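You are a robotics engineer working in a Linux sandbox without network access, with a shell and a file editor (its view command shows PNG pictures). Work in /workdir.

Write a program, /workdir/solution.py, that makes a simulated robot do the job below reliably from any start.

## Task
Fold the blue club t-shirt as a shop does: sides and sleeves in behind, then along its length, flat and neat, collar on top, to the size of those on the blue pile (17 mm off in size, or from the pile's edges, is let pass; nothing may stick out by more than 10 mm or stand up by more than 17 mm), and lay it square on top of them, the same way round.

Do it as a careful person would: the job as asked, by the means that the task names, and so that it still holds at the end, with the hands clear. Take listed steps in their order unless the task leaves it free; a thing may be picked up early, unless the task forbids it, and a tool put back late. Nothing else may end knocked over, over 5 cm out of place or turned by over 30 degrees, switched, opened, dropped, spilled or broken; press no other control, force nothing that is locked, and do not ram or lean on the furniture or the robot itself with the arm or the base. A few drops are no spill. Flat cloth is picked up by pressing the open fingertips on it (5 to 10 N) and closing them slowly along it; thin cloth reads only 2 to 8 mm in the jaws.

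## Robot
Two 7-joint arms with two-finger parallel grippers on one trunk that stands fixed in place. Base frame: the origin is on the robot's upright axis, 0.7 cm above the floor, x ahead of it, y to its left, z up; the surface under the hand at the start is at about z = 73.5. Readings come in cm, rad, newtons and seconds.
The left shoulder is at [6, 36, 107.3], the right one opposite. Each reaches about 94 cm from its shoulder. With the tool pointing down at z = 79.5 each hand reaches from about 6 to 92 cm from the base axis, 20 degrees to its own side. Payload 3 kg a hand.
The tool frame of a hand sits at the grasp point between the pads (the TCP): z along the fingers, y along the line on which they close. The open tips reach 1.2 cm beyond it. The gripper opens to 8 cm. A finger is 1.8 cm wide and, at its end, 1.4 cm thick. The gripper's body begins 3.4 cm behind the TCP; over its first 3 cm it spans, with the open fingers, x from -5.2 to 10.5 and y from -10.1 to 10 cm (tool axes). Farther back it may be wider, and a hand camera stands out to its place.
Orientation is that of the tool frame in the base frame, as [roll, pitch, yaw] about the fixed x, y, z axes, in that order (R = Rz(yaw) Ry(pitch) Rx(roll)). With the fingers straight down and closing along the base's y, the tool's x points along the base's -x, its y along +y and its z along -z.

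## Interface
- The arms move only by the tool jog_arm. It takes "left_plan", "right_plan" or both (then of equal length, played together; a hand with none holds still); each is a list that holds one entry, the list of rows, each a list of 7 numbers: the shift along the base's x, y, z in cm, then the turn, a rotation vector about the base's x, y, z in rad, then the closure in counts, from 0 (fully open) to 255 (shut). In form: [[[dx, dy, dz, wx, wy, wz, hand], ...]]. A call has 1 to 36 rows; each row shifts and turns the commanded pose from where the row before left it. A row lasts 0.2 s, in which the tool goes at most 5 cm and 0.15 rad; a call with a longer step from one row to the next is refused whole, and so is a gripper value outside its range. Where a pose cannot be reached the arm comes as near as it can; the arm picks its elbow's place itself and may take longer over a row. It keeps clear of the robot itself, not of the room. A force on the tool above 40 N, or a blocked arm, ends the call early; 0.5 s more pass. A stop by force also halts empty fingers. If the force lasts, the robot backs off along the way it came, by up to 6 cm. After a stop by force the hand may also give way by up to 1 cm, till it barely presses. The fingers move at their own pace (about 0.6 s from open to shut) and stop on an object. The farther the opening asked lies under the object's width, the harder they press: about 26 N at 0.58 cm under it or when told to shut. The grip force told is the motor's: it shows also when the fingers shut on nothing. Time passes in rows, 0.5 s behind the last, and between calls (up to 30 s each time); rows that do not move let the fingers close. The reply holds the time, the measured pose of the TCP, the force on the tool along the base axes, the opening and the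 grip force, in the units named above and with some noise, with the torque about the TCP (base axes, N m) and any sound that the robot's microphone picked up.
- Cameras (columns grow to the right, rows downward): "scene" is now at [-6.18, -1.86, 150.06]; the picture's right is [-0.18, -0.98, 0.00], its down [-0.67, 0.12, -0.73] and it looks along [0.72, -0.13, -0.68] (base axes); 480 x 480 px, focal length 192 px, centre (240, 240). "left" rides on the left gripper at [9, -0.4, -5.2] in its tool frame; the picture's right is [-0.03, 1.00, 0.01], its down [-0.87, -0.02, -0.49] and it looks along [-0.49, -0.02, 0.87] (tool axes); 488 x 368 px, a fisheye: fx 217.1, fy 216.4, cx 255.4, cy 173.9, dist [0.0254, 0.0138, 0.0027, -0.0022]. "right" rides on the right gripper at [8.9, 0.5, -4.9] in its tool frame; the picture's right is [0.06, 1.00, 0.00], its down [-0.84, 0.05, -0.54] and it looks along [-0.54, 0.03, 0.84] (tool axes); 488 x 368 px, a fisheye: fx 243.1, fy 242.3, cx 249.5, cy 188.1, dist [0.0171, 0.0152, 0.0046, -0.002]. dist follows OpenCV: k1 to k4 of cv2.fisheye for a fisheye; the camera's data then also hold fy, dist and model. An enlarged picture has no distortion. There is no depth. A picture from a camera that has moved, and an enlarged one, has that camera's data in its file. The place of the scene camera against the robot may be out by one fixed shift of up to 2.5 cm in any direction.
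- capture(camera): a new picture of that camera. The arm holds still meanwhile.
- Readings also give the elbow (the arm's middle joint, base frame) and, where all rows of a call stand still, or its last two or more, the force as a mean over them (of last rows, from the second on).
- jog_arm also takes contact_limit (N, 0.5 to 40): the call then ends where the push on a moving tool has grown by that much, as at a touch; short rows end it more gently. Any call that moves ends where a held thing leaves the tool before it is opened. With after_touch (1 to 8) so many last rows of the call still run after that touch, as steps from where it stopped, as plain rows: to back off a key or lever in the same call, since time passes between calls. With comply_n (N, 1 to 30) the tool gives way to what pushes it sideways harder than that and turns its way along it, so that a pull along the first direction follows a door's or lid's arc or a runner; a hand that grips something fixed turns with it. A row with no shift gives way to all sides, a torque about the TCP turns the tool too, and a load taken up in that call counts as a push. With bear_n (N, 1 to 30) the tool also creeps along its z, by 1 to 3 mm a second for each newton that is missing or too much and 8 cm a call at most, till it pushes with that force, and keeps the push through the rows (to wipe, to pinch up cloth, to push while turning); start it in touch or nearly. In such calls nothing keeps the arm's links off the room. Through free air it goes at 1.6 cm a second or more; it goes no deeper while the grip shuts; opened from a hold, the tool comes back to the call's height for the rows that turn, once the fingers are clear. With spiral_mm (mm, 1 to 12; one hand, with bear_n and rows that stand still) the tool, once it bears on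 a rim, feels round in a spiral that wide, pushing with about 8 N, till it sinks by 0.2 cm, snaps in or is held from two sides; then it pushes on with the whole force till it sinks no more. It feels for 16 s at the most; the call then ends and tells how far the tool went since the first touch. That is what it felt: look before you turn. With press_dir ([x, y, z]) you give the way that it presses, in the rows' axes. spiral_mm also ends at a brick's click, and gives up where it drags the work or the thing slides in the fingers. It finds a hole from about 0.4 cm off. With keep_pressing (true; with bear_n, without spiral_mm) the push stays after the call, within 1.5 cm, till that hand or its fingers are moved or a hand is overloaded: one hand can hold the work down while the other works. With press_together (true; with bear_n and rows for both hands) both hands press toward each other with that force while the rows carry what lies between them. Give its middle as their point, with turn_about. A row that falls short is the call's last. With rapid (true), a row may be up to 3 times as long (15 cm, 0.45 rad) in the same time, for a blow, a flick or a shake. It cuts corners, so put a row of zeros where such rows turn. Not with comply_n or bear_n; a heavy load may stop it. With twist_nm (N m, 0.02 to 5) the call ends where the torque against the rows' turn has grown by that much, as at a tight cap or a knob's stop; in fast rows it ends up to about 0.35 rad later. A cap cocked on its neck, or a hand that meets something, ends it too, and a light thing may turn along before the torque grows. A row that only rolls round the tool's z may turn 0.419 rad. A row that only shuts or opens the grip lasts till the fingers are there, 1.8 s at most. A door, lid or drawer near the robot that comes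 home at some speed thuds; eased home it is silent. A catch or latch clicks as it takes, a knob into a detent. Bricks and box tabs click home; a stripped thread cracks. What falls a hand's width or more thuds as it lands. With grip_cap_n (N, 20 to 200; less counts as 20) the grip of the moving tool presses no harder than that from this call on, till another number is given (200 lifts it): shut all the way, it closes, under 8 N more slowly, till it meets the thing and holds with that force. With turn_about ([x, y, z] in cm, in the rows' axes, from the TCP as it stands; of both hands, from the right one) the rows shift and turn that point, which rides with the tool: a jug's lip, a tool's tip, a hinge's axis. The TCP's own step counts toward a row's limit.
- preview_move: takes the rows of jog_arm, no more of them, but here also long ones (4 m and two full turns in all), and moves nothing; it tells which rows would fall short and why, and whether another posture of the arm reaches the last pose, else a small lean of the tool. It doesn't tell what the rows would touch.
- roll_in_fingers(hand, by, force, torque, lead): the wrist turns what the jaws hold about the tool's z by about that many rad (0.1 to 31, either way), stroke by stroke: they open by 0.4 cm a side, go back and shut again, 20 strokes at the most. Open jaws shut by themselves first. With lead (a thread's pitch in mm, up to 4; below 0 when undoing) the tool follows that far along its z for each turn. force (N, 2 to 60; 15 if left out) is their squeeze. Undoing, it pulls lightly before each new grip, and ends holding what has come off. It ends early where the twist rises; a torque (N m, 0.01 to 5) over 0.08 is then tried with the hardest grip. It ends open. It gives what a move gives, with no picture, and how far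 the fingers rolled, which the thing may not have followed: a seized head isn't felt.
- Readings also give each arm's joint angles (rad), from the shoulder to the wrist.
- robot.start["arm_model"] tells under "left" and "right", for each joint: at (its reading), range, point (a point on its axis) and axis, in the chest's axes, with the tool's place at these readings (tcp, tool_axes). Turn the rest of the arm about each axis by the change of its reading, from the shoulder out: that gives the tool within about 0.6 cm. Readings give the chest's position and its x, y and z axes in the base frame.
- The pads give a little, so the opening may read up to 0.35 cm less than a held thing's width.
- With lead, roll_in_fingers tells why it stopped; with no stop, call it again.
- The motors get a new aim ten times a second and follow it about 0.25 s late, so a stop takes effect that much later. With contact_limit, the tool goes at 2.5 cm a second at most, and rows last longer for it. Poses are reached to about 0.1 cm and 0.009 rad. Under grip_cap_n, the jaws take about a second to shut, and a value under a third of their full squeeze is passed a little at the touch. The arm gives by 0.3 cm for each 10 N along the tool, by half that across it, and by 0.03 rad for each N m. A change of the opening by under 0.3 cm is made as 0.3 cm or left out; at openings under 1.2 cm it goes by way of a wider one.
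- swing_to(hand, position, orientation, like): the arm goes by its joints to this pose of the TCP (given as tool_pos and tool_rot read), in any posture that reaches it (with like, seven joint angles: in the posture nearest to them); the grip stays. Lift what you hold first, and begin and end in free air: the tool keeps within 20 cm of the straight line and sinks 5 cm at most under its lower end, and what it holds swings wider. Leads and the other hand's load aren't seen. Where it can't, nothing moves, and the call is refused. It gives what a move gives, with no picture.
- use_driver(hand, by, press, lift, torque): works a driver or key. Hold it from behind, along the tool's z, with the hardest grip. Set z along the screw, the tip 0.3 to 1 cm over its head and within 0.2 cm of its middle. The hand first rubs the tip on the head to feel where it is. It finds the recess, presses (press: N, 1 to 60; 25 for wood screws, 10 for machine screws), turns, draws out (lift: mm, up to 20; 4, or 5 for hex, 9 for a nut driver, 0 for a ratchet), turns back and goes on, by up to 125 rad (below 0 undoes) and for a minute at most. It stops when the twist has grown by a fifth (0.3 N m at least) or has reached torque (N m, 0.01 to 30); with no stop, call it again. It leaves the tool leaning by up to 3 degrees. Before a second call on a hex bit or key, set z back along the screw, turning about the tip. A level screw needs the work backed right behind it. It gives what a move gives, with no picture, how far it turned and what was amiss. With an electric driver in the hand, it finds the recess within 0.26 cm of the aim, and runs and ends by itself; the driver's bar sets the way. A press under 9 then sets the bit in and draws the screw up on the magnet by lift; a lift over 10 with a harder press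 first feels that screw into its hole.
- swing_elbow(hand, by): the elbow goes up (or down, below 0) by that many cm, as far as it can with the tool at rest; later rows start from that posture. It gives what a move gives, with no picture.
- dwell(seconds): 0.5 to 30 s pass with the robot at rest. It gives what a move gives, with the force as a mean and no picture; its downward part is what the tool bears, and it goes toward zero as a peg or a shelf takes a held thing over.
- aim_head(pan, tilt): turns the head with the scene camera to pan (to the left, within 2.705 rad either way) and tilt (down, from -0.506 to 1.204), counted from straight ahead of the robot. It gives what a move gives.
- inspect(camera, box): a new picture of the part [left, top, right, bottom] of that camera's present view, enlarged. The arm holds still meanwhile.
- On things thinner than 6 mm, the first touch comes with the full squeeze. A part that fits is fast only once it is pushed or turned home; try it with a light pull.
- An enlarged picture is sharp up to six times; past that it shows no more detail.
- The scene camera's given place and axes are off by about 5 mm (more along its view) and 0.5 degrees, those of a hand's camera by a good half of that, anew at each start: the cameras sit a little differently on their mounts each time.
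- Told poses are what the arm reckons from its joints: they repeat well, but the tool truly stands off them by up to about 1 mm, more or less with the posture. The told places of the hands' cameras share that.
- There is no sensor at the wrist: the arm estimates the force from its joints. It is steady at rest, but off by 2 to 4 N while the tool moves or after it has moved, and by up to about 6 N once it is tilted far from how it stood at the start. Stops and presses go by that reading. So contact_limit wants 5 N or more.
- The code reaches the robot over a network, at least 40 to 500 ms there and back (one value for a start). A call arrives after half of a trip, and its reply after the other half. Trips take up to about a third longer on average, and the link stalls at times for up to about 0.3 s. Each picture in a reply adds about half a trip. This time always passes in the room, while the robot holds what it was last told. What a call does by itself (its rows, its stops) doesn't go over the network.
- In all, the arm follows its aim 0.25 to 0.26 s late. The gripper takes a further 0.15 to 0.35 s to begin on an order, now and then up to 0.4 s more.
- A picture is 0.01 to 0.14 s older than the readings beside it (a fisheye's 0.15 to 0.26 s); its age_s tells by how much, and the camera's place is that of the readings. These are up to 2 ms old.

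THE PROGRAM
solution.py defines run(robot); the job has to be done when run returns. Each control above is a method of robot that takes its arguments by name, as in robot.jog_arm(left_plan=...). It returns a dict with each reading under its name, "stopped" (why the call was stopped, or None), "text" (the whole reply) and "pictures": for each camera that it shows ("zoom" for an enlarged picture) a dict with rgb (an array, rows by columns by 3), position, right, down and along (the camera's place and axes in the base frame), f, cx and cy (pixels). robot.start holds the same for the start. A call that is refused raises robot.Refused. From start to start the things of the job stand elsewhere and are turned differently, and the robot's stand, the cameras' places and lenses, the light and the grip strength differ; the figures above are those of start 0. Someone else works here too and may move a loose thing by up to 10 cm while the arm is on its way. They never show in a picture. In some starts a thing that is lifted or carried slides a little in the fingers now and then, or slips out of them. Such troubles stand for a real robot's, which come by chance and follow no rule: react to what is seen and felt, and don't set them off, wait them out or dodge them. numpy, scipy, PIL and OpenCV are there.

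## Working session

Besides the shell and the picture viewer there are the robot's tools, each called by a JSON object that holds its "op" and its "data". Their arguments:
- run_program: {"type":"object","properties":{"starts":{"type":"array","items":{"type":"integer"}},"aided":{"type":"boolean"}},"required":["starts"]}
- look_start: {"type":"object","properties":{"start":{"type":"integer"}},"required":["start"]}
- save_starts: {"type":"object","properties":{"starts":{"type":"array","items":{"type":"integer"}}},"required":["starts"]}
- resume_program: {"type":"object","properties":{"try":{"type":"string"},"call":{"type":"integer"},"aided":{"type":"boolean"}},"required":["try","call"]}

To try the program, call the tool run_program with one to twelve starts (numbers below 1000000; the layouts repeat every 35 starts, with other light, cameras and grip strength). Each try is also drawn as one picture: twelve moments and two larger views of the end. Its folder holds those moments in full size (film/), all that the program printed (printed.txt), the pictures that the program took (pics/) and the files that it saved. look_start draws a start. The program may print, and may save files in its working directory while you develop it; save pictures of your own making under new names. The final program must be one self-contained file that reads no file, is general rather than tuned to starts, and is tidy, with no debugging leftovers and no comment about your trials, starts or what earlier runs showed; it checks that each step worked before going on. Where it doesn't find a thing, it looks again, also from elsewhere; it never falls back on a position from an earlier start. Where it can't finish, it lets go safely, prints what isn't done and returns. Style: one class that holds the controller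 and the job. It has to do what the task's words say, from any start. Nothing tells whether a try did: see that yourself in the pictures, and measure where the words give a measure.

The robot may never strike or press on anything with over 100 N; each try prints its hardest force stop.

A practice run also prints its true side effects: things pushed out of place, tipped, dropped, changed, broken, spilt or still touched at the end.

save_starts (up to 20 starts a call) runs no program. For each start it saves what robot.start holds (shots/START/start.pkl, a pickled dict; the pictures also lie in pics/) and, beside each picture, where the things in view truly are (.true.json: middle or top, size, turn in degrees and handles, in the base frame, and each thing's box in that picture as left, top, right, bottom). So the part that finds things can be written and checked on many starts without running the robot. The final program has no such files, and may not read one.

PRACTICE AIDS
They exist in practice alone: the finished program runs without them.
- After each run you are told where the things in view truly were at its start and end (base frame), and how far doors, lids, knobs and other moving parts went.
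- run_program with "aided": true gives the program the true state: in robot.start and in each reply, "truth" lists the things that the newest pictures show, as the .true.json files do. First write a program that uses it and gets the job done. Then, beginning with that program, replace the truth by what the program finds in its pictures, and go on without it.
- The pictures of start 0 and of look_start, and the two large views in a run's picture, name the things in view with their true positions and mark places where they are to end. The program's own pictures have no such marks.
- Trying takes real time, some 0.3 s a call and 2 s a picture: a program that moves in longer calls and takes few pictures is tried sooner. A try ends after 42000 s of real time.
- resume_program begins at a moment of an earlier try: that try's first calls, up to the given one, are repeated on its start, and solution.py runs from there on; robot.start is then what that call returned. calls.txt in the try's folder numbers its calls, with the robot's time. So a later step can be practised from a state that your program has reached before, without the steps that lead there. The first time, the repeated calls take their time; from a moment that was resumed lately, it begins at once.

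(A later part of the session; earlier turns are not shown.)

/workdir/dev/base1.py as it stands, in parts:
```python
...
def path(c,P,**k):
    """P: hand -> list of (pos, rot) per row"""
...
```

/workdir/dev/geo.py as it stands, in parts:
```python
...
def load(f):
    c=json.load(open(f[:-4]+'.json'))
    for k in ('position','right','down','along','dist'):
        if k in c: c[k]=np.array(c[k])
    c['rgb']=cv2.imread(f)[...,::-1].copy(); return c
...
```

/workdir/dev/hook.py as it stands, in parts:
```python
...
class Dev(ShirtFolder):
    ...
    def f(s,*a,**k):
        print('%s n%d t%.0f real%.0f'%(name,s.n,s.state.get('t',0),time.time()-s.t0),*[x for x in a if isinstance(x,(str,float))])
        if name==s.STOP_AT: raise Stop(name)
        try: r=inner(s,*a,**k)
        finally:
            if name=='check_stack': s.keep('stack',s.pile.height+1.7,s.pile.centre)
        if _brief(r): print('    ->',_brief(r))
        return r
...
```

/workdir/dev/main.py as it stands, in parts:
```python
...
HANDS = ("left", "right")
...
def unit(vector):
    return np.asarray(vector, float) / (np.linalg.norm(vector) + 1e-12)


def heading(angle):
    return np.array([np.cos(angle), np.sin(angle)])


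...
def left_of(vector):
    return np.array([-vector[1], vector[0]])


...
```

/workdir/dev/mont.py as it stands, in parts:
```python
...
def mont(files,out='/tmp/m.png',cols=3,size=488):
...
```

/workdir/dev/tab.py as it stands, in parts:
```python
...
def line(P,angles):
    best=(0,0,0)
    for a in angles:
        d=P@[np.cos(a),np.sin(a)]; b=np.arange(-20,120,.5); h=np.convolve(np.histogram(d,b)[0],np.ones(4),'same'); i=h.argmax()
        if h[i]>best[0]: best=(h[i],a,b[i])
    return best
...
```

```bash
cd /workdir && sed -n 420,1000p dev/main.py
```

```text
        along, across = PLAN @ self.ahead - self.near, PLAN @ left_of(self.ahead)
        top = (along > 2) & (along < 55) & ~np.isnan(blueness)
        coloured, across = np.abs(blueness[top]) > 0.17, across[top]
        for border in np.arange(0, 62, 0.5):
            strip = np.abs(across - border) < 0.5
            if strip.any() and coloured[strip].mean() > 0.8:
                break
        self.mat = border - 0.5
        return True

    def touch_table(self, shots):
        """Feels the table's height with the left hand, on a bare spot."""
        cloth = np.any([self.plan_view(shot).cloth for shot in shots], axis=0)
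        along, across = PLAN @ self.ahead, PLAN @ left_of(self.ahead)
        room = np.minimum(ndimage.distance_transform_edt(~cloth) / SCALE, self.mat + 4 - across)
        room[(np.abs(along - max(self.near + 7, 38)) > 1) | (PLAN[..., 1] < 8)] = 0
        spot = PLAN[np.unravel_index(room.argmax(), room.shape)]
        over, low, under = ({"left": self.pose("left", spot, height, [-1, 0])}
                            for height in (30, 6, -3))
        self.move(over, low)
        if not self.move(under, step=0.26, contact_limit=7):
            raise RuntimeError("the table was not felt")
        self.table = self.tool("left")[0][2] - FINGER_TIP
        self.move(over, {"left": self.pose("left", [40, 38], 30, [0, 1])})

    def emblems(self, view):
        """The printed fishes in a view: each one's middle and the way to its collar."""
        found = []
        for patch in self.patches(view.emblem, 12):
            centre = PLAN[patch].mean(axis=0)
            spread, axes = np.linalg.eigh(np.cov(PLAN[patch].T))
            if spread[1] > 16 or not 2 < spread[1] / spread[0] < 12:
                continue
            axis = axes[:, 0]
            v, u = (PLAN - centre) @ axis, (PLAN - centre) @ left_of(axis)
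            beside = (np.abs(u) < 4) & (np.abs(v) > 2.8) & (np.abs(v) < 7)
            if view.cloth[beside].mean() > 0.95:
                lettering_ahead = (view.blueness[beside & (v > 0)].mean()
                                   < view.blueness[beside & (v < 0)].mean())
                found.append((centre, -axis if lettering_ahead else axis))
        return found

    def find_pile(self, shots):
        """Finds the pile by its emblem, and its height by the emblem's parallax."""
        guesses = [centre for shot in shots for centre, _ in self.emblems(self.plan_view(shot, 4))]
        guesses += [PLAN[patch].mean(axis=0) for shot in shots
                    for patch in self.patches(self.plan_view(shot, 4).cloth, 60)]
        for guess in guesses:
            pair = [self.picture_from_above(guess + [0, shift], 28) for shift in (18, 0)]
            emblems = [self.emblems(self.plan_view(shot, 4)) for shot in pair]
            if not all(emblems):
                continue
            eyes = [shot["position"] for shot in pair]
            seen = [min((centre for centre, _ in found), key=lambda c: np.linalg.norm(c - guess))
                    for found in emblems]
            slopes = [(eye[:2] - at) / (eye[2] - self.table - 4) for eye, at in zip(eyes, seen)]
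            closing = slopes[0] - slopes[1]
            height = 4 + (seen[1] - seen[0]) @ closing / (closing @ closing)
            self.pile = self.folded_shirt(pair[1], height, seen[1])
            if self.pile is not None:
                return
        raise RuntimeError("the pile was not found")

    def folded_shirt(self, shot, height, near):
        """Measures the folded shirt whose emblem lies at this height, nearest to a place."""
        emblems = self.emblems(self.plan_view(shot, height))
        if not emblems:
            return None
        emblem, axis = min(emblems, key=lambda found: np.linalg.norm(found[0] - near))
        piece = self.measure(self.plan_view(shot, height - 0.7).cloth, emblem, axis)
        piece.emblem, piece.emblem_axis, piece.height = emblem, axis, height
        return piece if 12 < piece.width < 24 and 16 < piece.length < 30 else None

    def look_at_pile(self):
        """Measures the pile anew, as it may have been moved."""
        for height in (28, 38, 28):
            above = self.pile.centre
            pile = self.folded_shirt(self.picture_from_above(above, height), self.pile.height, above)
            if pile is not None:
                self.pile = pile
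                if np.linalg.norm(pile.centre - above) < 3:
                    return
        raise RuntimeError("the pile was not found again")

    def shirt_in(self, view):
        """The largest piece of cloth that is not the pile, or None."""
        offsets = PLAN - self.pile.centre
        on_pile = ((np.abs(offsets @ self.pile.axis) < self.pile.length / 2 + 1.5)
                   & (np.abs(offsets @ left_of(self.pile.axis)) < self.pile.width / 2 + 1.5))
        beyond_pile = offsets @ left_of(self.ahead) < 0
        return next(iter(self.patches(view.cloth & ~on_pile & ~beyond_pile, 120)), None)

    def look_at_shirt(self, height=0.4):
        """A plan view from above the shirt, and the shirt's measures in it."""
        for _ in range(4):
            view = self.plan_view(self.picture_from_above(self.shirt_at), height)
            mask = self.shirt_in(view)
            if mask is None:
                mask = self.shirt_in(self.plan_view(self.picture("scene")))
                self.shirt_at = self.spot(20, 0) if mask is None else PLAN[mask].mean(axis=0)
                continue
            above, self.shirt_at = self.shirt_at, PLAN[mask].mean(axis=0)
            whole = view.seen[ndimage.binary_dilation(mask, iterations=2)].all()
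            if np.linalg.norm(self.shirt_at - above) < (8 if whole else 2):
                return view, self.measure(mask, self.shirt_at, self.ahead)
        raise RuntimeError("the shirt was not found")

    # --------------------------------------------------------------- spreading

    def shows_hem(self, shirt):
        """Whether a straight edge as wide as the body lies toward the robot."""
        stations = np.linspace(-9, 9, 13)
        edge = self.ends(shirt, stations)[0]
        bends = edge - np.polyval(np.polyfit(stations, edge, 1), stations)
        span = np.linalg.norm(self.extreme(shirt, 1, -1.4) - self.extreme(shirt, -1, -1.4))
        return shirt.axis @ self.ahead > 0.8 and np.ptp(bends) < 3 and 21 < span < 33

    def shows_shoulders(self, shirt):
        """Whether the collar and both sloping shoulders lie away from the robot."""
        drops = shirt.length - self.ends(shirt, [13, -13])[1]
        return (shirt.axis @ self.ahead > 0.9 and 25 < shirt.width < 35 and shirt.length > 28
                and drops.min() > 1.5 and drops.max() < 8 and np.ptp(drops) < 3.5)

    def lies_flat(self, shirt):
        """Whether the body is straight, at its full length, with both sleeves out."""
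        sides = self.borders(shirt.mask, shirt.foot, shirt.axis, np.linspace(4, 20, 17))
        neck = self.place(shirt, 0, shirt.length)
        sleeves = [self.sleeve_tip(shirt, side) - neck for side in (1, -1)]
        return (self.shows_hem(shirt) and self.shows_shoulders(shirt)
                and 1.38 < shirt.length / shirt.width < 1.58
                and all(np.abs(side - shirt.width / 2).max() < 1.5 for side in sides.values())
                and all(np.linalg.norm(sleeve) > 0.71 * shirt.width
                        and abs(sleeve @ left_of(shirt.axis)) > shirt.width / 2 + 1.5
                        for sleeve in sleeves))

    def sleeve_tip(self, shirt, side, inset=0.0):
        return self.extreme(shirt, side, 0.05, inset)

    def spread(self):
        """Works the shirt from any state till it lies flat on its face, hem toward the robot."""
        for _ in range(12):
            try:
                holding = [hand for hand in HANDS if self.holds(hand)]
                if holding:
                    self.lay_by_sleeves(holding[-1])
                view, shirt = self.look_at_shirt()
                face_down = (view.emblem & shirt.mask).sum() < 8 * SCALE ** 2
                if face_down and self.lies_flat(shirt) and shirt.foot @ self.ahead > self.near:
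                    return
                if face_down and self.shows_shoulders(shirt):
                    self.lay_by_shoulders(view, shirt)
                elif self.shows_hem(shirt) and shirt.mask.sum() > 550 * SCALE ** 2:
                    self.lay_by_hem(view, shirt)
                else:
                    self.pick_from_heap(view, shirt)
            except RuntimeError as setback:
                print(f"Spreading goes on after a setback: {setback}.")
                holding = [hand for hand in HANDS if self.holds(hand)]
                self.release([hand for hand in HANDS if hand not in holding[-1:]])
        raise RuntimeError("the shirt could not be spread out")

    def pick_from_heap(self, view, shirt):
        """Takes the tip that sticks out of the heap most."""
        for tip in self.tips(shirt.mask, 6):
            point = tip.point - 1.8 * tip.out
            for hand in ("right", "left"):
                in_reach = np.linalg.norm(point - SHOULDER[hand][:2]) < 85
                if in_reach and point @ self.ahead > self.near + 1:
                    self.rest([OTHER[hand]])
                    self.pinch({hand: self.pose(hand, point, 2.1, tip.out)}, 5, view)
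                    return
        raise RuntimeError("no part of the shirt is in reach")

    def pair(self, ahead, height, span, camera):
        """Both hands side by side; `camera` is how far their cameras turn outward from ahead."""
        return {hand: self.pose(hand, self.spot(ahead, SIDE[hand] * span / 2), height,
                                heading(bearing(self.ahead) + SIDE[hand] * camera))
                for hand in HANDS}

    def span(self):
        return np.linalg.norm(self.tool("left")[0] - self.tool("right")[0])

    def lifted(self, by):
        return {hand: self.now(hand) + [0, 0, by, 0, 0, 0] for hand in HANDS}

    def draw_out(self, hand):
        """Lets the shirt hang from one hand, then trails its lowest corners out on the table."""
        other, side = OTHER[hand], SIDE[hand]
        outward = side * left_of(self.ahead)
        away = self.rest_pose(other)
        watching = self.pose(other, self.spot(16, -10 * side), 24, -outward)

        def holding(left, height):
            return self.pose(hand, self.spot(16, left * side), height, outward)

        start = self.now(hand)
        start[2] = max(start[2], 18)
        self.move({hand: start, other: away}, {hand: holding(-12, 54), other: away})
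        self.move({hand: holding(-5, 48), other: away}, {hand: holding(10, 37), other: away},
                  {hand: holding(30, 22), other: watching})

    def pinch_far_corner(self, hand, second):
        """The free hand takes the trailing corner farthest from `hand`, or the second farthest.

        Seen from a sleeve, a corner of the hem is the farthest and the other sleeve the
        second; seen from the hem, a sleeve is the farthest.
        """
        other, held = OTHER[hand], self.now(hand)[:2]
        mask = self.shirt_in(self.plan_view(self.picture(other), 0.7))
        if mask is None:
            raise RuntimeError("the trailing shirt was not seen")
        trail = -SIDE[hand] * left_of(self.ahead)
        tips = sorted((tip for tip in self.tips(mask, 3) if (tip.point - held) @ trail > 18),
                      key=lambda tip: -np.linalg.norm(tip.point - held))
        if not tips:
            raise RuntimeError("no trailing corner was seen")
        reach = np.linalg.norm(tips[0].point - held)
        others = [tip for tip in tips[1:] if np.linalg.norm(tip.point - held) > reach - 9]
        tip = others[0] if second and others else tips[0]
        camera = unit(tip.out + trail)
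        self.pinch({other: self.pose(other, tip.point - 0.9 * tip.out, 1.9, camera)}, 3.5)

    def hangs_open(self):
        """Whether the body hangs at its full width down to a level hem."""
        cover = self.hanging_view().cloth[20 * SCALE:].mean(axis=1)
        full, some = (20 + np.cumprod(cover > share).sum() / SCALE for share in (0.85, 0.15))
        return full > 27 and some - full < 9

    def lay_by_sleeves(self, hand):
        """Goes from corner to corner till both sleeves are held, and lays the hem out."""
        for attempt in range(6):
            self.draw_out(hand)
            self.pinch_far_corner(hand, second=attempt % 3 != 2)
            span = min(self.span() - 1, 38)
            self.move(self.lifted(5), self.pair(14, 42, span, np.pi / 2))
            if self.hangs_open():
                self.move(*(self.pair(ahead, height, span, np.pi / 2) for ahead, height
                            in ((-2, 41), (8, 34), (37, 14), (35, 4))))
                self.release(HANDS)
                self.shirt_at = self.spot(20, 0)
                return
            if attempt % 3:
                hand = OTHER[hand]
            self.release([OTHER[hand]])
        raise RuntimeError("the sleeves were not found")

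    def lay_by_hem(self, view, shirt):
        """Hangs the shirt from its hem and lays it on its face, with the shoulders out."""
        self.pinch({hand: self.pose(hand, self.extreme(shirt, SIDE[hand], -1.4, 1.0)
                                    - 0.5 * SIDE[hand] * left_of(shirt.axis), 1.8, -shirt.axis)
                    for hand in HANDS}, 3, view)
        span = self.span()
        end = min(2, EASY_REACH - 37 - self.origin @ self.ahead)
        self.move(self.lifted(5), self.pair(20, 36, span, np.pi),
                  self.pair(end + 45, 45, span, np.pi))
        if self.hanging_view().emblem.sum() < 8 * SCALE ** 2:
            raise RuntimeError("the shirt faces away")
        self.move(*(self.pair(end + ahead, height, span, np.pi) for ahead, height
                    in ((44, 42.5), (38, 39), (23, 24), (8, 8), (0, 2.2))), step=4)
        self.release(HANDS)
        self.shirt_at = self.spot(end + 22, 0)

    def lay_by_shoulders(self, view, shirt):
        """Hangs the shirt from its shoulders and draws it flat onto the table, hem first."""
        half = 0.445 * shirt.width
        tops = dict(zip(HANDS, self.ends(shirt, [half, -half])[1]))
        self.pinch({hand: self.pose(hand, self.place(shirt, SIDE[hand] * half, tops[hand] - 0.8), 1.8,
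                                    heading(bearing(shirt.axis) + 0.35 * SIDE[hand]))
                    for hand in HANDS}, 2.8, view)
        span, drop = self.span(), 1.33 * shirt.width
        self.move(self.lifted(6), self.pair(18, drop - 1, span, 0.35),
                  self.pair(8, drop + 6, span, 0.35))
        self.move(*(self.pair(ahead, height, span, 0.35) for ahead, height
                    in ((-4, drop + 2), (4, drop - 5), (drop - 5.5, 7), (drop + 0.5, 2))), step=4)
        self.release(HANDS)
        self.shirt_at = self.spot(22, 0)

    # ----------------------------------------------------------------- folding

    def turn_over(self, starts, goals, rise, opening):
        """Carries pinched cloth over in an arc and lets go; after a slip it is laid back."""
        arc = []
        for angle in np.linspace(0, np.pi, 9):
            arc.append({})
            for hand in HANDS:
                change = goals[hand] - starts[hand]
                arc[-1][hand] = starts[hand] + change * (1 - np.cos(angle)) / 2
                arc[-1][hand][2] += rise * np.linalg.norm(change[:2]) / 2 * np.sin(angle)
        try:
            self.move(*arc, step=4)
        except RuntimeError:
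            here = self.lifted(0)
            done = np.argmin([sum(np.linalg.norm((poses[hand] - here[hand])[:3]) for hand in HANDS)
                              for poses in arc])
            self.move(*arc[done::-1], step=4)
            self.release(HANDS, opening)
            raise
        self.release(HANDS, opening, 1.5 * unit((goals["left"] - starts["left"])[:2]))

    def on_own_sides(self, poses):
        """These poses raised and moved sideways, so that the arms can pass each other."""
        leftward, clear = left_of(self.ahead), {}
        for hand, pose in poses.items():
            shift = max(0, 18 - SIDE[hand] * (pose[:2] - self.origin) @ leftward)
            clear[hand] = np.r_[pose[:2] + SIDE[hand] * shift * leftward, 14, pose[3], 0, 0]
        return clear

    def fold_side(self, far, view, shirt, top_line, hem_line):
        """Folds the side of the hand `far` in, by the sleeve's tip and the hem's corner."""
        near, side = OTHER[far], SIDE[far]
        cameras = {far: shirt.axis, near: -shirt.axis}
        points = {far: self.sleeve_tip(shirt, side, 0.5), near: self.extreme(shirt, side, -1, 0.7)}
        grips = {hand: self.pose(hand, points[hand], 1.8, cameras[hand]) for hand in points}
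        edge = np.median(self.borders(shirt.mask, shirt.foot, shirt.axis, np.arange(3, 20))[far])
        sleeve_u, sleeve_v = SLEEVE_TIP * shirt.width + [edge - shirt.width / 2, 0]
        lean = 0.3 * side * left_of(shirt.axis)
        starts, goals = {}, {}
        for hand, u, v, line in ((far, sleeve_u, sleeve_v, top_line), (near, edge - 0.4, 0.5, hem_line)):
            landing = 2 * (line + SIDE_FOLD_LOSS) - u
            starts[hand] = self.pose(hand, self.place(shirt, side * u, v), 2, cameras[hand])
            goals[hand] = self.pose(hand, self.place(shirt, side * landing, v), 2.6, cameras[hand], lean)
        self.move(self.on_own_sides(grips))
        try:
            self.pinch(grips, 2.8, view)
            self.turn_over(starts, goals, 0.85, 2.8)
        finally:
            self.move(self.on_own_sides(self.lifted(0)))

    def fold_sides(self):
        """Folds both sides in to the pile's width, a little narrower toward the hem."""
        self.look_at_pile()
        view, shirt = self.look_at_shirt()
        if not self.lies_flat(shirt):
            raise RuntimeError("the shirt no longer lies flat")
        wanted = np.array([self.pile.width, self.pile.width - 0.8]) / 2
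        for _ in range(6):
            top, hem = (self.borders(shirt.mask, shirt.foot, shirt.axis, stations * shirt.length)
                        for stations in (np.linspace(0.62, 0.85, 9), np.linspace(0.05, 0.25, 9)))
            lines = {hand: np.array([np.median(top[hand]), np.median(hem[hand])]) for hand in HANDS}
            unfolded = [hand for hand in HANDS if lines[hand].min() > 0.43 * shirt.width]
            if any(np.abs(lines[hand] - wanted).max() > 2 for hand in HANDS if hand not in unfolded):
                raise RuntimeError("a side fold came out crooked")
            if not unfolded:
                return view, self.measure(shirt.mask, shirt.centre, shirt.axis)
            hand = unfolded[0]
            error = 0 if len(unfolded) == 2 else lines[OTHER[hand]][0] - wanted[0]
            try:
                self.fold_side(hand, view, shirt, *(wanted - np.clip(error, -1, 1)))
            except RuntimeError as setback:
                print(f"The side fold is tried again: {setback}.")
            view, seen = self.look_at_shirt()
            shirt.mask = seen.mask
        raise RuntimeError("the sides could not be folded")

    def fold_length(self, view, strip):
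        """Folds the hem over to the collar, first drawing the strip near if need be."""
        if abs(strip.width - self.pile.width + 0.3) > 1.5:
            raise RuntimeError("the folded sides do not match the pile's width")
        top_half = max(self.pile.length, strip.length / 2) + 0.3 - BITE_GAIN
        landing = 2 * (strip.length - top_half) - 2.7
        pull = max(0, self.place(strip, 0, landing) @ self.ahead - EASY_REACH)
        halves = self.borders(strip.mask, strip.foot, strip.axis, [2, 3, 4])
        grips, starts, goals = {}, {}, {}
        for hand in HANDS:
            outward = SIDE[hand] * left_of(strip.axis)
            u = SIDE[hand] * max(np.median(halves[hand]) - 1.9, 5.3)
            hem = self.ends(strip, [u])[0][0]
            grips[hand] = self.pose(hand, self.place(strip, u, hem + 0.7), 2.2, outward, -0.3 * outward)
            starts[hand] = grips[hand] + [*(-pull * strip.axis), 0.5, 0, 0, 0]
            goals[hand] = self.pose(hand, self.place(strip, u, landing - pull - hem), 3.7, outward,
                                    -0.3 * outward - 0.25 * strip.axis)
        self.move(self.on_own_sides(grips))
        try:
            self.pinch(grips, 3.6, view)
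            self.turn_over(starts, goals, 0.73, 3.6)
        finally:
            self.move(self.on_own_sides(self.lifted(0)))
        self.shirt_at = self.place(strip, 0, strip.length - pull - 9)

    # ---------------------------------------------------------------- stacking

    def carry_to_pile(self):
        """Lifts the folded shirt by its fold and lays it on the pile, collar first, front up."""
        self.look_at_pile()
        view, parcel = self.look_at_shirt(1.2)
        pile = self.pile
        if abs(parcel.width - pile.width) > 2 or abs(parcel.length - pile.length) > 4:
            raise RuntimeError("the folded shirt does not match the pile")
        camera = -left_of(parcel.axis)
        self.pinch({"right": self.pose("right", self.place(parcel, 0, 1.4), 2.5, camera,
                                       0.22 * parcel.axis)}, 5.8, view, force=8)

        def over_pile(v, height, lean=0.0):
            return {"right": np.r_[self.place(pile, 0, v), pile.height + height,
                                   bearing(pile.axis) - np.pi / 2, lean * pile.axis]}

        drop = pile.length
        self.move(*({"right": self.pose("right", self.place(parcel, 0, v), height, camera)}
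                    for v, height in ((4.5, 12), (12, 23), (12, pile.height + drop + 4))),
                  over_pile(drop + 2, drop + 4), step=4)
        self.move(over_pile(drop + 1.5, drop - 1), over_pile(drop - 5, drop - 4), over_pile(8, 10.5),
                  over_pile(3, 5.5, 0.15), over_pile(0.7, 2.6, 0.3), step=3)
        self.release(["right"], 4.8, -2 * pile.axis)

    def pat_flat(self):
        """Presses the air out of the folds with the fingertips."""
        pile = self.pile

        def over(v, height):
            return {"right": self.pose("right", self.place(pile, 0, v), pile.height + height, -pile.axis)}

        self.move(over(8, 12))
        self.level_elbows(["right"])
        for opening, stations in ((8, (0.12, 0.32, 0.52, 0.72)), (2.5, (0.62, 0.42, 0.1))):
            self.set_opening(["right"], opening)
            self.stand(["right"])
            self.move(*(over(share * pile.length, height)
                        for share in stations for height in (6.5, 3.2, 2.5, 2.5, 6.5)))

    def check_stack(self):
        """Compares the top of the pile with how the pile lay before."""
        pile = self.pile
        stack = self.folded_shirt(self.picture_from_above(pile.centre, 30), pile.height + 2.4, pile.centre)
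        if stack is None:
            raise RuntimeError("the shirt does not lie front up on the pile")
        return stack

    def run(self):
        try:
            self.survey()
            for _ in range(3):
                try:
                    self.spread()
                    self.fold_length(*self.fold_sides())
                    self.carry_to_pile()
                    break
                except RuntimeError as setback:
                    print(f"Starting over: {setback}.")
                    self.let_go()
            else:
                raise RuntimeError("the shirt could not be folded")
            self.pat_flat()
            self.check_stack()
            self.rest()
            print("The shirt lies folded on the pile.")
        except RuntimeError as failure:
            print(f"Not done: {failure}.")


def run(robot):
    ShirtFolder(robot).run()
```

```bash
cd /workdir && cat dev/hook.py && cat dev/t3.py && cat dev/t1.py && cat dev/last.sh dev/mont.py
```

```text
# ---- development hook ----
import time, pickle, traceback
_log=open('log.txt','w',buffering=1)
def print(*a): _log.write(' '.join(map(str,a))+'\n')
np.set_printoptions(precision=1,suppress=True,linewidth=200)
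class Stop(BaseException): pass
def _brief(r):
    if isinstance(r,SimpleNamespace) and hasattr(r,'length'):
        return 'c%s a%.1f L%.1f W%.1f'%(r.centre,np.degrees(bearing(r.axis)),r.length,r.width)+(' h%.2f e%s ea%.1f'%(r.height,r.emblem,np.degrees(bearing(r.emblem_axis))) if hasattr(r,'height') else '')
    if isinstance(r,tuple): return ' '.join(_brief(x) for x in r)
    if isinstance(r,(bool,np.bool_,str,float,int)): return str(r)
    return ''
class Dev(ShirtFolder):
    LIMIT=1e9; STOP_AT=None; REAL=1e9
    def __init__(s,robot):
        super().__init__(robot); s.n=0; s.t0=time.time(); s.k=0; s.depth=0; s.marks=None
    def call(s,name,**k):
        if s.state.get('t',0)>s.LIMIT or time.time()-s.t0>s.REAL: raise Stop('limit')
        s.n+=1; t=s.state.get('t',0); r=super().call(name,**k)
        for l in r['text'].split('\n'):
            if not l.startswith(('t:','left_','right_','chest','head','taken','left joints','right joints','stops so far','hardest press')) and 'of its own' not in l: print('      >',s.n,name,l[:200])
        if name=='jog_arm' and s.mat is not None:
            c=np.array(s.state['right_elbow'][:2])@left_of(s.ahead)-(s.mat-100)
            if c<12: print('      ! elbow to wall %.0f'%c,s.n)
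        return r
    def truth(s):
        for t in s.state.get('truth',[]):
            if t['name'].startswith('blue club'): return t
    def picture(s,cam):
        s.shot=super().picture(cam); s.shot['name']=cam; return s.shot
    def keep(s,tag,height=0.4,centre=None):
        s.k+=1; sh={k:v for k,v in s.shot.items()}
        s.kept=dict(tag=tag,shot=sh,table=s.table,height=height,centre=centre,truth=s.state.get('truth'),pinch=[],n=s.n,
                    ctx={k:getattr(s,k) for k in ('ahead','near','mat','origin','shirt_at')},pile=s.slim(s.pile),hands={h:s.now(h) for h in HANDS})
        s.kept['shot']['blueness']=sh['blueness'].astype(np.float16); s.flush()
    def slim(s,p): return None if p is None else {k:v for k,v in vars(p).items() if k!='mask'}
    def flush(s): pickle.dump(s.kept,open('v%02d_%s.pkl'%(s.k,s.kept['tag']),'wb'))
    def look_at_shirt(s,height=0.4):
        v,p=super().look_at_shirt(height); s.keep('shirt',height,s.shirt_at); t=s.truth()
        print('    look',s.n,_brief(p),'area %.0f'%(p.mask.sum()/25),'hem/sh/flat',int(s.shows_hem(p)),int(s.shows_shoulders(p)),int(s.lies_flat(p)),'open',t and t['lies_open'],'top %.1f'%(t['top_z']-s.table) if t else '')
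        return v,p
    def look_at_pile(s):
        super().look_at_pile(); s.keep('pile',s.pile.height-.7,s.pile.centre); print('    pile',s.n,_brief(s.pile))
    def hanging_view(s):
        v=super().hanging_view(); s.keep('hang'); cover=v.cloth[100:].mean(1)
        print('    hang',[20+np.cumprod(cover>q).sum()/5 for q in (.85,.15)],'emblem %.0f span %.1f'%(v.emblem.sum()/25,s.span())); return v
    def plan_view(s,shot,height=0.4):
        s.lastview=super().plan_view(shot,height)
        if height==0.7: s.keep('trail',0.7,s.spot(16,0))
        return s.lastview
    def pinch(s,grips,opening,view=None,**k):
        s.kept['pinch']+=[g for g in grips.values()]; s.flush(); t=s.state['t']
        try: super().pinch(grips,opening,view,**k)
        finally:
            m=''
            if view is not None:
                a=s.lastview.seen&(np.linalg.norm(PLAN-next(iter(grips.values()))[:2],axis=2)<6); m='diff %.2f'%np.mean(s.lastview.cloth[a]!=view.cloth[a])
            print('    pinch',s.n,m,*['%s %s lean%.2f F%.0f w%.2f'%(h[0],s.now(h)[:3],np.linalg.norm(s.now(h)[4:]),s.state[h+'_force'][2],s.state[h+'_gripper_width']) for h in grips],'dt %.1f'%(s.state['t']-t))
    def survey(s):
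        super().survey(); s.keep('pile',s.pile.height-.7,s.pile.centre)
        print('    table %.2f yaw %.1f near %.1f mat %.1f origin %s pile %s'%(s.table,np.degrees(bearing(s.ahead)),s.near,s.mat,s.origin,_brief(s.pile)))
    def final_zoom(s):
        c=s.call('capture',camera='scene')['pictures']['scene']; d=np.r_[s.pile.centre,s.table+5]-c['position']; z=d@c['along']
        u,v=c['cx']+c['f']*(d@c['right'])/z,c['cy']+c['f']*(d@c['down'])/z; r=c['f']*17/z
        s.call('inspect',camera='scene',box=[int(u-r),int(v-r),int(u+r),int(v+r)])
        for t in s.state.get('truth',[]):
            if 't-shirt' in t['name']: print('    truth',{k:v for k,v in t.items() if k not in('box','name')})
def _stage(name):
    inner=getattr(Dev,name)
    def f(s,*a,**k):
        print('%s n%d t%.0f real%.0f'%(name,s.n,s.state.get('t',0),time.time()-s.t0),*[x for x in a if isinstance(x,(str,float))])
        if name==s.STOP_AT: raise Stop(name)
        try: r=inner(s,*a,**k)
        finally:
            if name=='check_stack': s.keep('stack',s.pile.height+1.7,s.pile.centre)
        if _brief(r): print('    ->',_brief(r))
        return r
    setattr(Dev,name,f)
for _n in 'survey pick_from_heap draw_out lay_by_hem swap_hands lay_by_shoulders fold_side fold_length carry_to_pile pat_flat check_stack let_go'.split():
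    if hasattr(Dev,_n): _stage(_n)
def go(d,f):
    try: f()
    except Stop as e: print('STOP',e)
    except Exception: print(traceback.format_exc())
    print('end n%d t%.0f real%.0f'%(d.n,d.state.get('t',0),time.time()-d.t0)); d.LIMIT=d.REAL=1e9
    if d.pile is not None: d.final_zoom()
def run(robot):
    d=Dev(robot); go(d,d.run)
exec(open('dev/t1.py').read().split('for k in')[0]); from mont import mont
ims=[]
for k in range(35):
    r=R(k); f=ShirtFolder(r); T,pl=truth(k); f.table=T['blue club t-shirt']['own_corners'][0][2]-.1
    shots=[f.picture(c) for c in ('right','left','scene')]; f.find_edges(shots[::-1]); s=f'{k} mat {f.mat}'
    b=np.arange(-90,-35,.2); a=np.arange(3,55,.4)
    P=(f.near+a[:,None,None])*f.ahead+b[None,:,None]*left_of(f.ahead)
    for sh in (shots[0],shots[2]):
        v=f.segment(sh,np.dstack([P,P[...,0]*0+f.table]))
        d=ndimage.gaussian_filter1d(v.brightness,2.5,axis=1,order=2); ok=ndimage.binary_erosion(v.seen,np.ones((1,21)))
        pr=np.array([np.median(d[ok[:,i],i]) if ok[:,i].sum()>40 else 0 for i in range(len(b))]); i=pr.argmax()
        s+=' | wall %.1f (%.1f) str %.1f 2nd %.1f'%(b[i],f.mat-b[i],pr[i]*1e3,pr[np.abs(b-b[i])>3].max()*1e3)
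        if sh is shots[0] and k<16: ims.append((np.exp(v.brightness)/3*v.seen).clip(0,255).astype(np.uint8)[::-1,::-1,None].repeat(3,2))
    p=f.folded_shirt(shots[0],3.9,np.array([60,-35])) or f.folded_shirt(shots[2],3.9,np.array([60,-35]))
    if p: n=left_of(f.ahead); s+=' th %.0f L%.1f W%.1f fold %.0f hang %.0f dev %.0f'%(np.degrees(bearing(p.axis)),p.length,p.width,p.foot@n-f.mat+100,f.place(p,0,24)@n-f.mat+100,np.degrees(f.easy_yaw('right',p.foot)-bearing(p.axis)+np.pi/2))
    print(s)
mont(ims,cols=4,size=275)
import sys,pickle; sys.path.insert(0,'/workdir/dev')
from main import *; from geo import truth
class R:
    class Refused(Exception): pass
    def __init__(s,k): s.start=pickle.load(open(f'/workdir/shots/{k}/start.pkl','rb'))
    def capture(s,camera): return {'pictures':{camera:s.start['pictures'][camera]},'text':''}
for k in range(35):
    r=R(k); f=ShirtFolder(r); T,pl=truth(k); f.table=T['blue club t-shirt']['own_corners'][0][2]-.1
    if k==0: print(f.now('left'),f.now('right'),{a:type(b) for a,b in r.start['pictures']['left'].items()})
    shots=[f.picture(c) for c in ('right','left','scene')]
    ok=f.find_edges(shots); s='%d %s yaw %.0f near %.1f mat %.1f'%(k,ok,np.degrees(bearing(f.ahead)),f.near,f.mat)
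    for sh in (shots[0],shots[2]):
        p=f.folded_shirt(sh,3.9,np.array([60,-35]))
        if p is not None:
            wall=f.mat-100; n=left_of(f.ahead); th=bearing(p.axis)
            s+=' | th %.0f L%.1f W%.1f wall: fold %.0f hang %.0f dev %.0f'%(np.degrees(th),p.length,p.width,p.foot@n-wall,f.place(p,0,24)@n-wall,np.degrees(f.easy_yaw('right',p.foot)-th+np.pi/2)); break
    print(s)
cd /workdir; date; d=$(ls -d runs/* | tail -1); grep -v "^left_\|^right_\|^chest\|^head" $d/log.txt | cut -c1-200; cat $d/printed.txt | tail -5; tail -1 $d/calls.txt; python3 dev/mont.py ${1:-3} ${2:-480} $d/pics/*zoom.png
import sys, cv2, numpy as np, os
def mont(files,out='/tmp/m.png',cols=3,size=488):
    ims=[]
    for f in files:
        im=cv2.imread(f) if isinstance(f,str) else f
        k=size/max(im.shape[:2]); im=cv2.resize(im,None,fx=k,fy=k,interpolation=cv2.INTER_AREA if k<1 else cv2.INTER_CUBIC)
        if isinstance(f,str): cv2.putText(im,f.replace('runs/','').replace('pics/','')[-40:],(3,14),0,0.45,(0,255,255),1)
        ims.append(im)
    H=max(i.shape[0] for i in ims); W=max(i.shape[1] for i in ims)
    ims=[cv2.copyMakeBorder(i,0,H-i.shape[0],0,W-i.shape[1],0) for i in ims]
    while len(ims)%cols: ims.append(ims[0]*0)
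    cv2.imwrite(out,np.vstack([np.hstack(ims[i:i+cols]) for i in range(0,len(ims),cols)]))
if __name__=='__main__':
    mont(sys.argv[3:],cols=int(sys.argv[1]),size=int(sys.argv[2]))
```

```bash
cd /workdir && cat > dev/view.py <<'EOF'
# usage: view.py COLS SIZE files(pkl)...  -> /tmp/m.png ; plan views with robot at the bottom (x up, y left)
import sys,pickle,os; sys.path.insert(0,'/workdir/dev')
from main import *; from mont import mont
def sample(shot,P):
    rays=P-shot['position']; x,y,z=(rays@shot[a] for a in('right','down','along'))
    if shot.get('model')=='fisheye':
        r=np.hypot(x,y)+1e-9; a=np.arctan2(r,z); g=a*np.polyval([*shot['dist'][::-1],1],a*a)/r
    else: g=1/np.maximum(z,1e-3)
    return cv2.remap(shot['rgb'][...,::-1].copy(),(shot['cx']+shot['f']*x*g).astype(np.float32),(shot['cy']+shot.get('fy',shot['f'])*y*g).astype(np.float32),cv2.INTER_CUBIC)
def render(f,R=None,N=480):
    d=pickle.load(open(f,'rb')); sh=d['shot']; sh['blueness']=sh['blueness'].astype(np.float32); tag=d['tag']
    if tag=='hang':
        l,r=[d['hands'][h][:3]+[0,0,d['table']] for h in HANDS]; t=np.linspace(-30,30,N); A,D=np.meshgrid(-t,t+25)
        im=sample(sh,(l+r)/2+A[...,None]*unit(l-r)-D[...,None]*[0,0,1])
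        for k in range(0,56,10): cv2.line(im,(0,int((k+5)*N/60)),(10,int((k+5)*N/60)),(0,255,255),1)
    else:
        R=R or float(os.environ.get('R',0)) or {'shirt':30,'trail':36}.get(tag,17); c=np.array(d['centre']); t=np.linspace(R,-R,N); Y,X=np.meshgrid(c[1]+t,c[0]+t)
        im=sample(sh,np.dstack([X,Y,X*0+d['table']+d['height']]))
        im=np.clip(im*(150/max(60,np.percentile(im,70))),0,255).astype(np.uint8)
        px=lambda p:(int(round((c[1]+R-p[1])*N/2/R)),int(round((c[0]+R-p[0])*N/2/R)))
        x=d['ctx']
        if x['origin'] is not None: cv2.drawMarker(im,px(x['origin']),(0,255,0),0,10)
        for g in d['pinch']:
            e=left_of(heading(g[3]))*1.5; cv2.line(im,px(g[:2]-e),px(g[:2]+e),(0,0,255),2)
        p=d['pile']
        if p and tag in('pile','stack'):
            q=[p['centre']+a*p['length']/2*p['axis']+b*p['width']/2*left_of(p['axis']) for a,b in((1,1),(1,-1),(-1,-1),(-1,1))]
            cv2.polylines(im,[np.array([px(a) for a in q])],True,(0,255,255),1)
        for t_ in d['truth'] or []:
            if t_['name'].startswith('blue club') and 'own_corners' in t_:
                for i,q in enumerate(t_['own_corners']): cv2.circle(im,px(q),3,(255,0,255),-1); cv2.putText(im,str(i),px(q),0,.6,(255,0,255),2)
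        cv2.line(im,(5,N-5),(5+int(10*N/2/R),N-5),(0,255,255),2)
    cv2.putText(im,f.split('start')[-1].replace('.pkl','').replace('/',' ')+' n%d'%d['n'],(3,22),0,0.8,(0,255,255),2)
    return im
if __name__=='__main__':
    mont([render(f) for f in sys.argv[3:]],cols=int(sys.argv[1]),size=int(sys.argv[2]))
EOF
cat > dev/build.sh <<'EOF'
cd /workdir; cat dev/main.py dev/hook.py > solution.py; echo "$1" >> solution.py; python3 -c "import ast;ast.parse(open('solution.py').read())"
EOF
sh dev/build.sh "Dev.REAL=1500"; nproc; ls runs
```

```text
2
003_start0
004_start0
004_start16
004_start33
004_start9
005_start0
005_start1
005_start13
005_start14
005_start15
005_start16
005_start24
005_start28
005_start4
005_start5
005_start6
005_start8
006_start15
007_start15
008_start15
009_start15
010_start15
011_start15
012_start15
013_start15
014_start15
015_start15
016_start15
017_start15
```

{"op": "run_program", "data": {"starts": [15,7,10], "aided": true}}

```text
start 15: the program ran to its end; ended at 35 s after 21 calls; force stops 0; side effects: none; picture: runs/018_start15/film.png
truly, at the start (base frame, cm): blue club t-shirt middle [57.1, -1.8, 77.1], its own corners (two of the hem, then the upper outer ends) [[58.8, -2.7, 74.6], [56.4, 3.5, 74.6], [54.8, 7.4, 75.0], [62.4, -10.1, 74.6]], the middle of its top edge [59.0, 9.6, 74.6], 24% lying open; folded club t-shirt middle [69.3, -31.5, 77.5]; folded club t-shirt middle [68.5, -31.7, 75.5]; pink leader spool middle [54.3, 46.6, 76.4], turned -91.0 degrees; green cleaner bottle middle [68.9, 49.1, 79.1], turned -149.0 degrees; blue washer tub middle [37.7, 45.9, 76.5], turned -68.0 degrees; red spare spool middle [47.4, 52.8, 76.4], turned -111.0 degrees; white swab tube middle [63.7, 56.0, 78.1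], turned -60.0 degrees
truly, at the end (base frame, cm): blue club t-shirt middle [57.1, -1.8, 77.1], its own corners (two of the hem, then the upper outer ends) [[58.8, -2.7, 74.6], [56.4, 3.5, 74.6], [54.8, 7.4, 75.0], [62.4, -10.1, 74.6]], the middle of its top edge [59.0, 9.6, 74.6], 24% lying open; blue washer tub middle [37.7, 45.9, 76.5], turned -68.0 degrees; red spare spool middle [47.4, 52.8, 76.4], turned -111.0 degrees; pink leader spool middle [54.3, 46.6, 76.4], turned -91.0 degrees; orange bearing carton middle [36.7, 61.5, 76.6], turned -36.0 degrees; yellow grease jar middle [45.2, 61.2, 76.5], turned -84.0 degrees; purple wax stick middle [53.3, 59.2, 77.3], turned -140.0 degrees; white swab tube middle [63.7, 56.0, 78.1], turned -60.0 degrees; green cleaner bottle middle [68.9, 49.1, 79.1], turned -149.0 degrees; amber oil dropper middle [57.9, 63.4, 78.7], turned -143.0 degrees

start 7: the program ran to its end; ended at 26 s after 11 calls; force stops 0; side effects: none; picture: runs/018_start7/film.png
truly, at the start (base frame, cm): blue club t-shirt middle [59.1, -12.7, 76.4], its own corners (two of the hem, then the upper outer ends) [[60.8, -13.5, 74.0], [57.8, -7.5, 74.0], [55.9, -3.8, 74.4], [65.2, -20.5, 73.9]], the middle of its top edge [59.8, -1.2, 74.0], 24% lying open; folded club t-shirt middle [49.3, -43.8, 76.8]; folded club t-shirt middle [48.8, -44.4, 74.8]; green cleaner bottle middle [77.6, 36.2, 78.4], turned -78.0 degrees; pink leader spool middle [65.9, 41.3, 75.7], turned -61.0 degrees; blue washer tub middle [50.0, 40.5, 75.8], turned -68.0 degrees; red spare spool middle [59.0, 43.4, 75.7], turned -57.0 degrees; amber oil dropper middle [74.8, 42.4, 78.1], turned -105.0 degrees; purple wax stick middle [69.1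, 48.8, 76.6], turned -118.0 degrees
truly, at the end (base frame, cm): blue club t-shirt middle [59.1, -12.7, 76.4], its own corners (two of the hem, then the upper outer ends) [[60.8, -13.5, 74.0], [57.8, -7.5, 74.0], [55.9, -3.8, 74.4], [65.2, -20.5, 73.9]], the middle of its top edge [59.8, -1.2, 74.0], 24% lying open; blue washer tub middle [50.0, 40.5, 75.8], turned -68.0 degrees; folded club t-shirt middle [49.3, -43.8, 76.8]; folded club t-shirt middle [48.8, -44.4, 74.8]; red spare spool middle [59.0, 43.4, 75.7], turned -57.0 degrees; orange bearing carton middle [57.6, 53.6, 75.9], turned -106.0 degrees; pink leader spool middle [65.9, 41.3, 75.7], turned -61.0 degrees; yellow grease jar middle [65.0, 52.6, 75.8], turned -83.0 degrees; purple wax stick middle [69.1, 48.8, 76.6], turned -118.0 degrees; amber oil dropper middle [74.8, 42.4, 78.1], turned -105.0 degrees

start 10: the program ran to its end; ended at 24 s after 9 calls; force stops 0; side effects: none; picture: runs/018_start10/film.png
truly, at the start (base frame, cm): blue club t-shirt middle [64.6, -6.9, 76.8], its own corners (two of the hem, then the upper outer ends) [[66.5, -6.6, 74.3], [60.6, -3.5, 74.3], [56.8, -1.6, 74.7], [74.1, -9.7, 74.3]], the middle of its top edge [58.5, 2.8, 74.4], 24% lying open; folded club t-shirt middle [68.4, -42.3, 77.2]; folded club t-shirt middle [67.9, -42.9, 75.2]; green cleaner bottle middle [62.2, 38.6, 78.8], turned -67.0 degrees; pink leader spool middle [49.2, 35.0, 76.1], turned -59.0 degrees; blue washer tub middle [42.0, 30.0, 76.2], turned -51.0 degrees; red spare spool middle [41.5, 36.8, 76.1], turned -55.0 degrees; amber oil dropper middle [58.8, 48.9, 78.4], turned -94.0 degrees; purple wax stick middle [47.4, 44.6, 77.0], turned -89.0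 degrees; white swab tube middle [67.1, 49.8, 77.8], turned -119.0 degrees
truly, at the end (base frame, cm): blue club t-shirt middle [64.6, -6.9, 76.8], its own corners (two of the hem, then the upper outer ends) [[66.5, -6.6, 74.3], [60.6, -3.5, 74.3], [56.8, -1.6, 74.7], [74.1, -9.7, 74.3]], the middle of its top edge [58.5, 2.8, 74.4], 24% lying open; red spare spool middle [41.5, 36.8, 76.1], turned -55.0 degrees; purple wax stick middle [47.4, 44.6, 77.0], turned -89.0 degrees; blue washer tub middle [42.0, 30.0, 76.2], turned -51.0 degrees; orange bearing carton middle [34.0, 45.0, 76.3], turned -39.0 degrees; yellow grease jar middle [41.7, 47.4, 76.2], turned -101.0 degrees; pink leader spool middle [49.2, 35.0, 76.1], turned -59.0 degrees; green cleaner bottle middle [62.2, 38.6, 78.8], turned -67.0 degrees; amber oil dropper middle [58.8, 48.9, 78.4], turned -94.0 degrees; white swab tube middle [67.1, 49.8, 77.8], turned -119.0 degrees
```

```bash
cd /workdir && for d in runs/018_*; do echo == $d; cut -c1-220 $d/log.txt; cat $d/calls.txt | cut -c1-100; done
```

```text
== runs/018_start10
survey n0 t0 real0
      ! elbow to wall 3 6
      > 7 jog_arm stopped in row 18 (left hand): the force on the tool changed by as much as was asked; the commanded pose now lies on the row's line, as far along as the tool got
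      ! elbow to wall 3 7
      ! elbow to wall 3 8
      > 9 jog_arm right hand out of reach, approached as far as the arm can: row 18 (row 18: the arm would meet the other arm; short by 1.7 cm and 0.087 rad)
Not done: a pose was out of reach.
end n9 t24 real14
1 1.3 s aim_head
2 4.3 s jog_arm
3 4.6 s capture
4 5.1 s capture
5 5.5 s capture
6 9.4 s jog_arm
7 13.9 s jog_arm
8 18.5 s jog_arm
9 24.0 s jog_arm
== runs/018_start15
survey n0 t0 real0
      ! elbow to wall -2 6
      > 7 jog_arm stopped in row 16 (left hand): the force on the tool changed by as much as was asked; the commanded pose now lies on the row's line, as far along as the tool got
      ! elbow to wall -2 7
      ! elbow to wall -2 8
      ! elbow to wall 7 11
      ! elbow to wall 5 13
      ! elbow to wall 2 15
      ! elbow to wall 7 19
      > 21 jog_arm right hand out of reach, approached as far as the arm can: row 6 (row 6: the arm would meet the other arm; short by 1.7 cm and 0.017 rad)
Not done: a pose was out of reach.
end n21 t35 real22
1 1.1 s aim_head
2 3.9 s jog_arm
3 4.0 s capture
4 4.2 s capture
5 4.3 s capture
6 7.7 s jog_arm
7 11.5 s jog_arm
8 15.9 s jog_arm
9 22.2 s jog_arm
10 22.3 s capture
11 23.9 s jog_arm
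12 24.0 s capture
13 25.9 s jog_arm
14 26.0 s capture
15 27.6 s jog_arm
16 27.7 s capture
17 31.1 s jog_arm
18 31.2 s capture
19 33.4 s jog_arm
20 33.5 s capture
21 35.4 s jog_arm
== runs/018_start7
survey n0 t0 real0
      ! elbow to wall -3 6
      > 7 jog_arm stopped in row 20 (left hand): the force on the tool changed by as much as was asked; the commanded pose now lies on the row's line, as far along as the tool got
      ! elbow to wall -3 7
      ! elbow to wall -3 8
      ! elbow to wall -5 9
      > 11 jog_arm the right forearm leant on something, up to 37 N
      > 11 jog_arm stopped in row 3 (right hand): the arm was blocked; the commanded pose is now the measured one
      ! elbow to wall -5 11
Not done: the arm was stopped: stopped in row 3 (right hand): the arm was blocked; the commanded pose is now the measured one.
end n11 t26 real15
1 1.3 s aim_head
2 4.1 s jog_arm
3 4.3 s capture
4 4.7 s capture
5 5.0 s capture
6 8.2 s jog_arm
7 12.9 s jog_arm
8 17.4 s jog_arm
9 23.4 s jog_arm
10 23.6 s capture
11 25.9 s jog_arm
```

View /workdir/runs/018_start15/film.png

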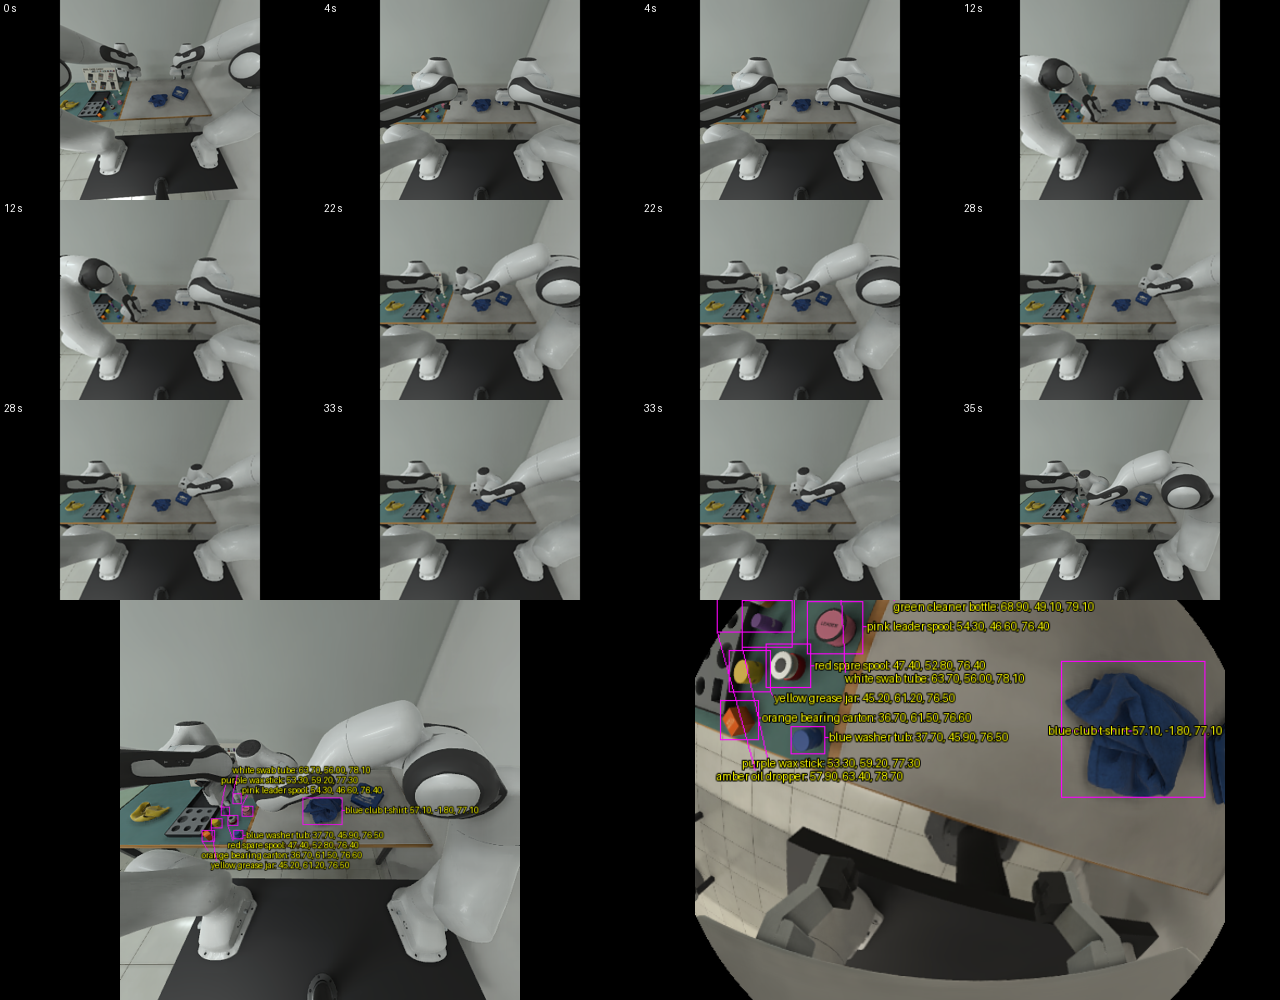

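```bash
cd /workdir && ls runs/018_start15/pics runs/018_start7/pics && python3 dev/mont.py 4 400 $(ls runs/018_start15/pics/*.png | tail -9) $(ls runs/018_start7/pics/*.png | tail -4|head -3)
```

```text
runs/018_start15/pics:
000_left.json
000_left.png
000_right.json
000_right.png
000_scene.json
000_scene.png
003_right.json
003_right.png
004_left.json
004_left.png
005_scene.json
005_scene.png
012_right.json
012_right.png
014_right.json
014_right.png
016_right.json
016_right.png
019_right.json
019_right.png
021_right.json
021_right.png
024_right.json
024_right.png

runs/018_start7/pics:
000_left.json
000_left.png
000_right.json
000_right.png
000_scene.json
000_scene.png
003_right.json
003_right.png
004_left.json
004_left.png
005_scene.json
005_scene.png
012_right.json
012_right.png
```

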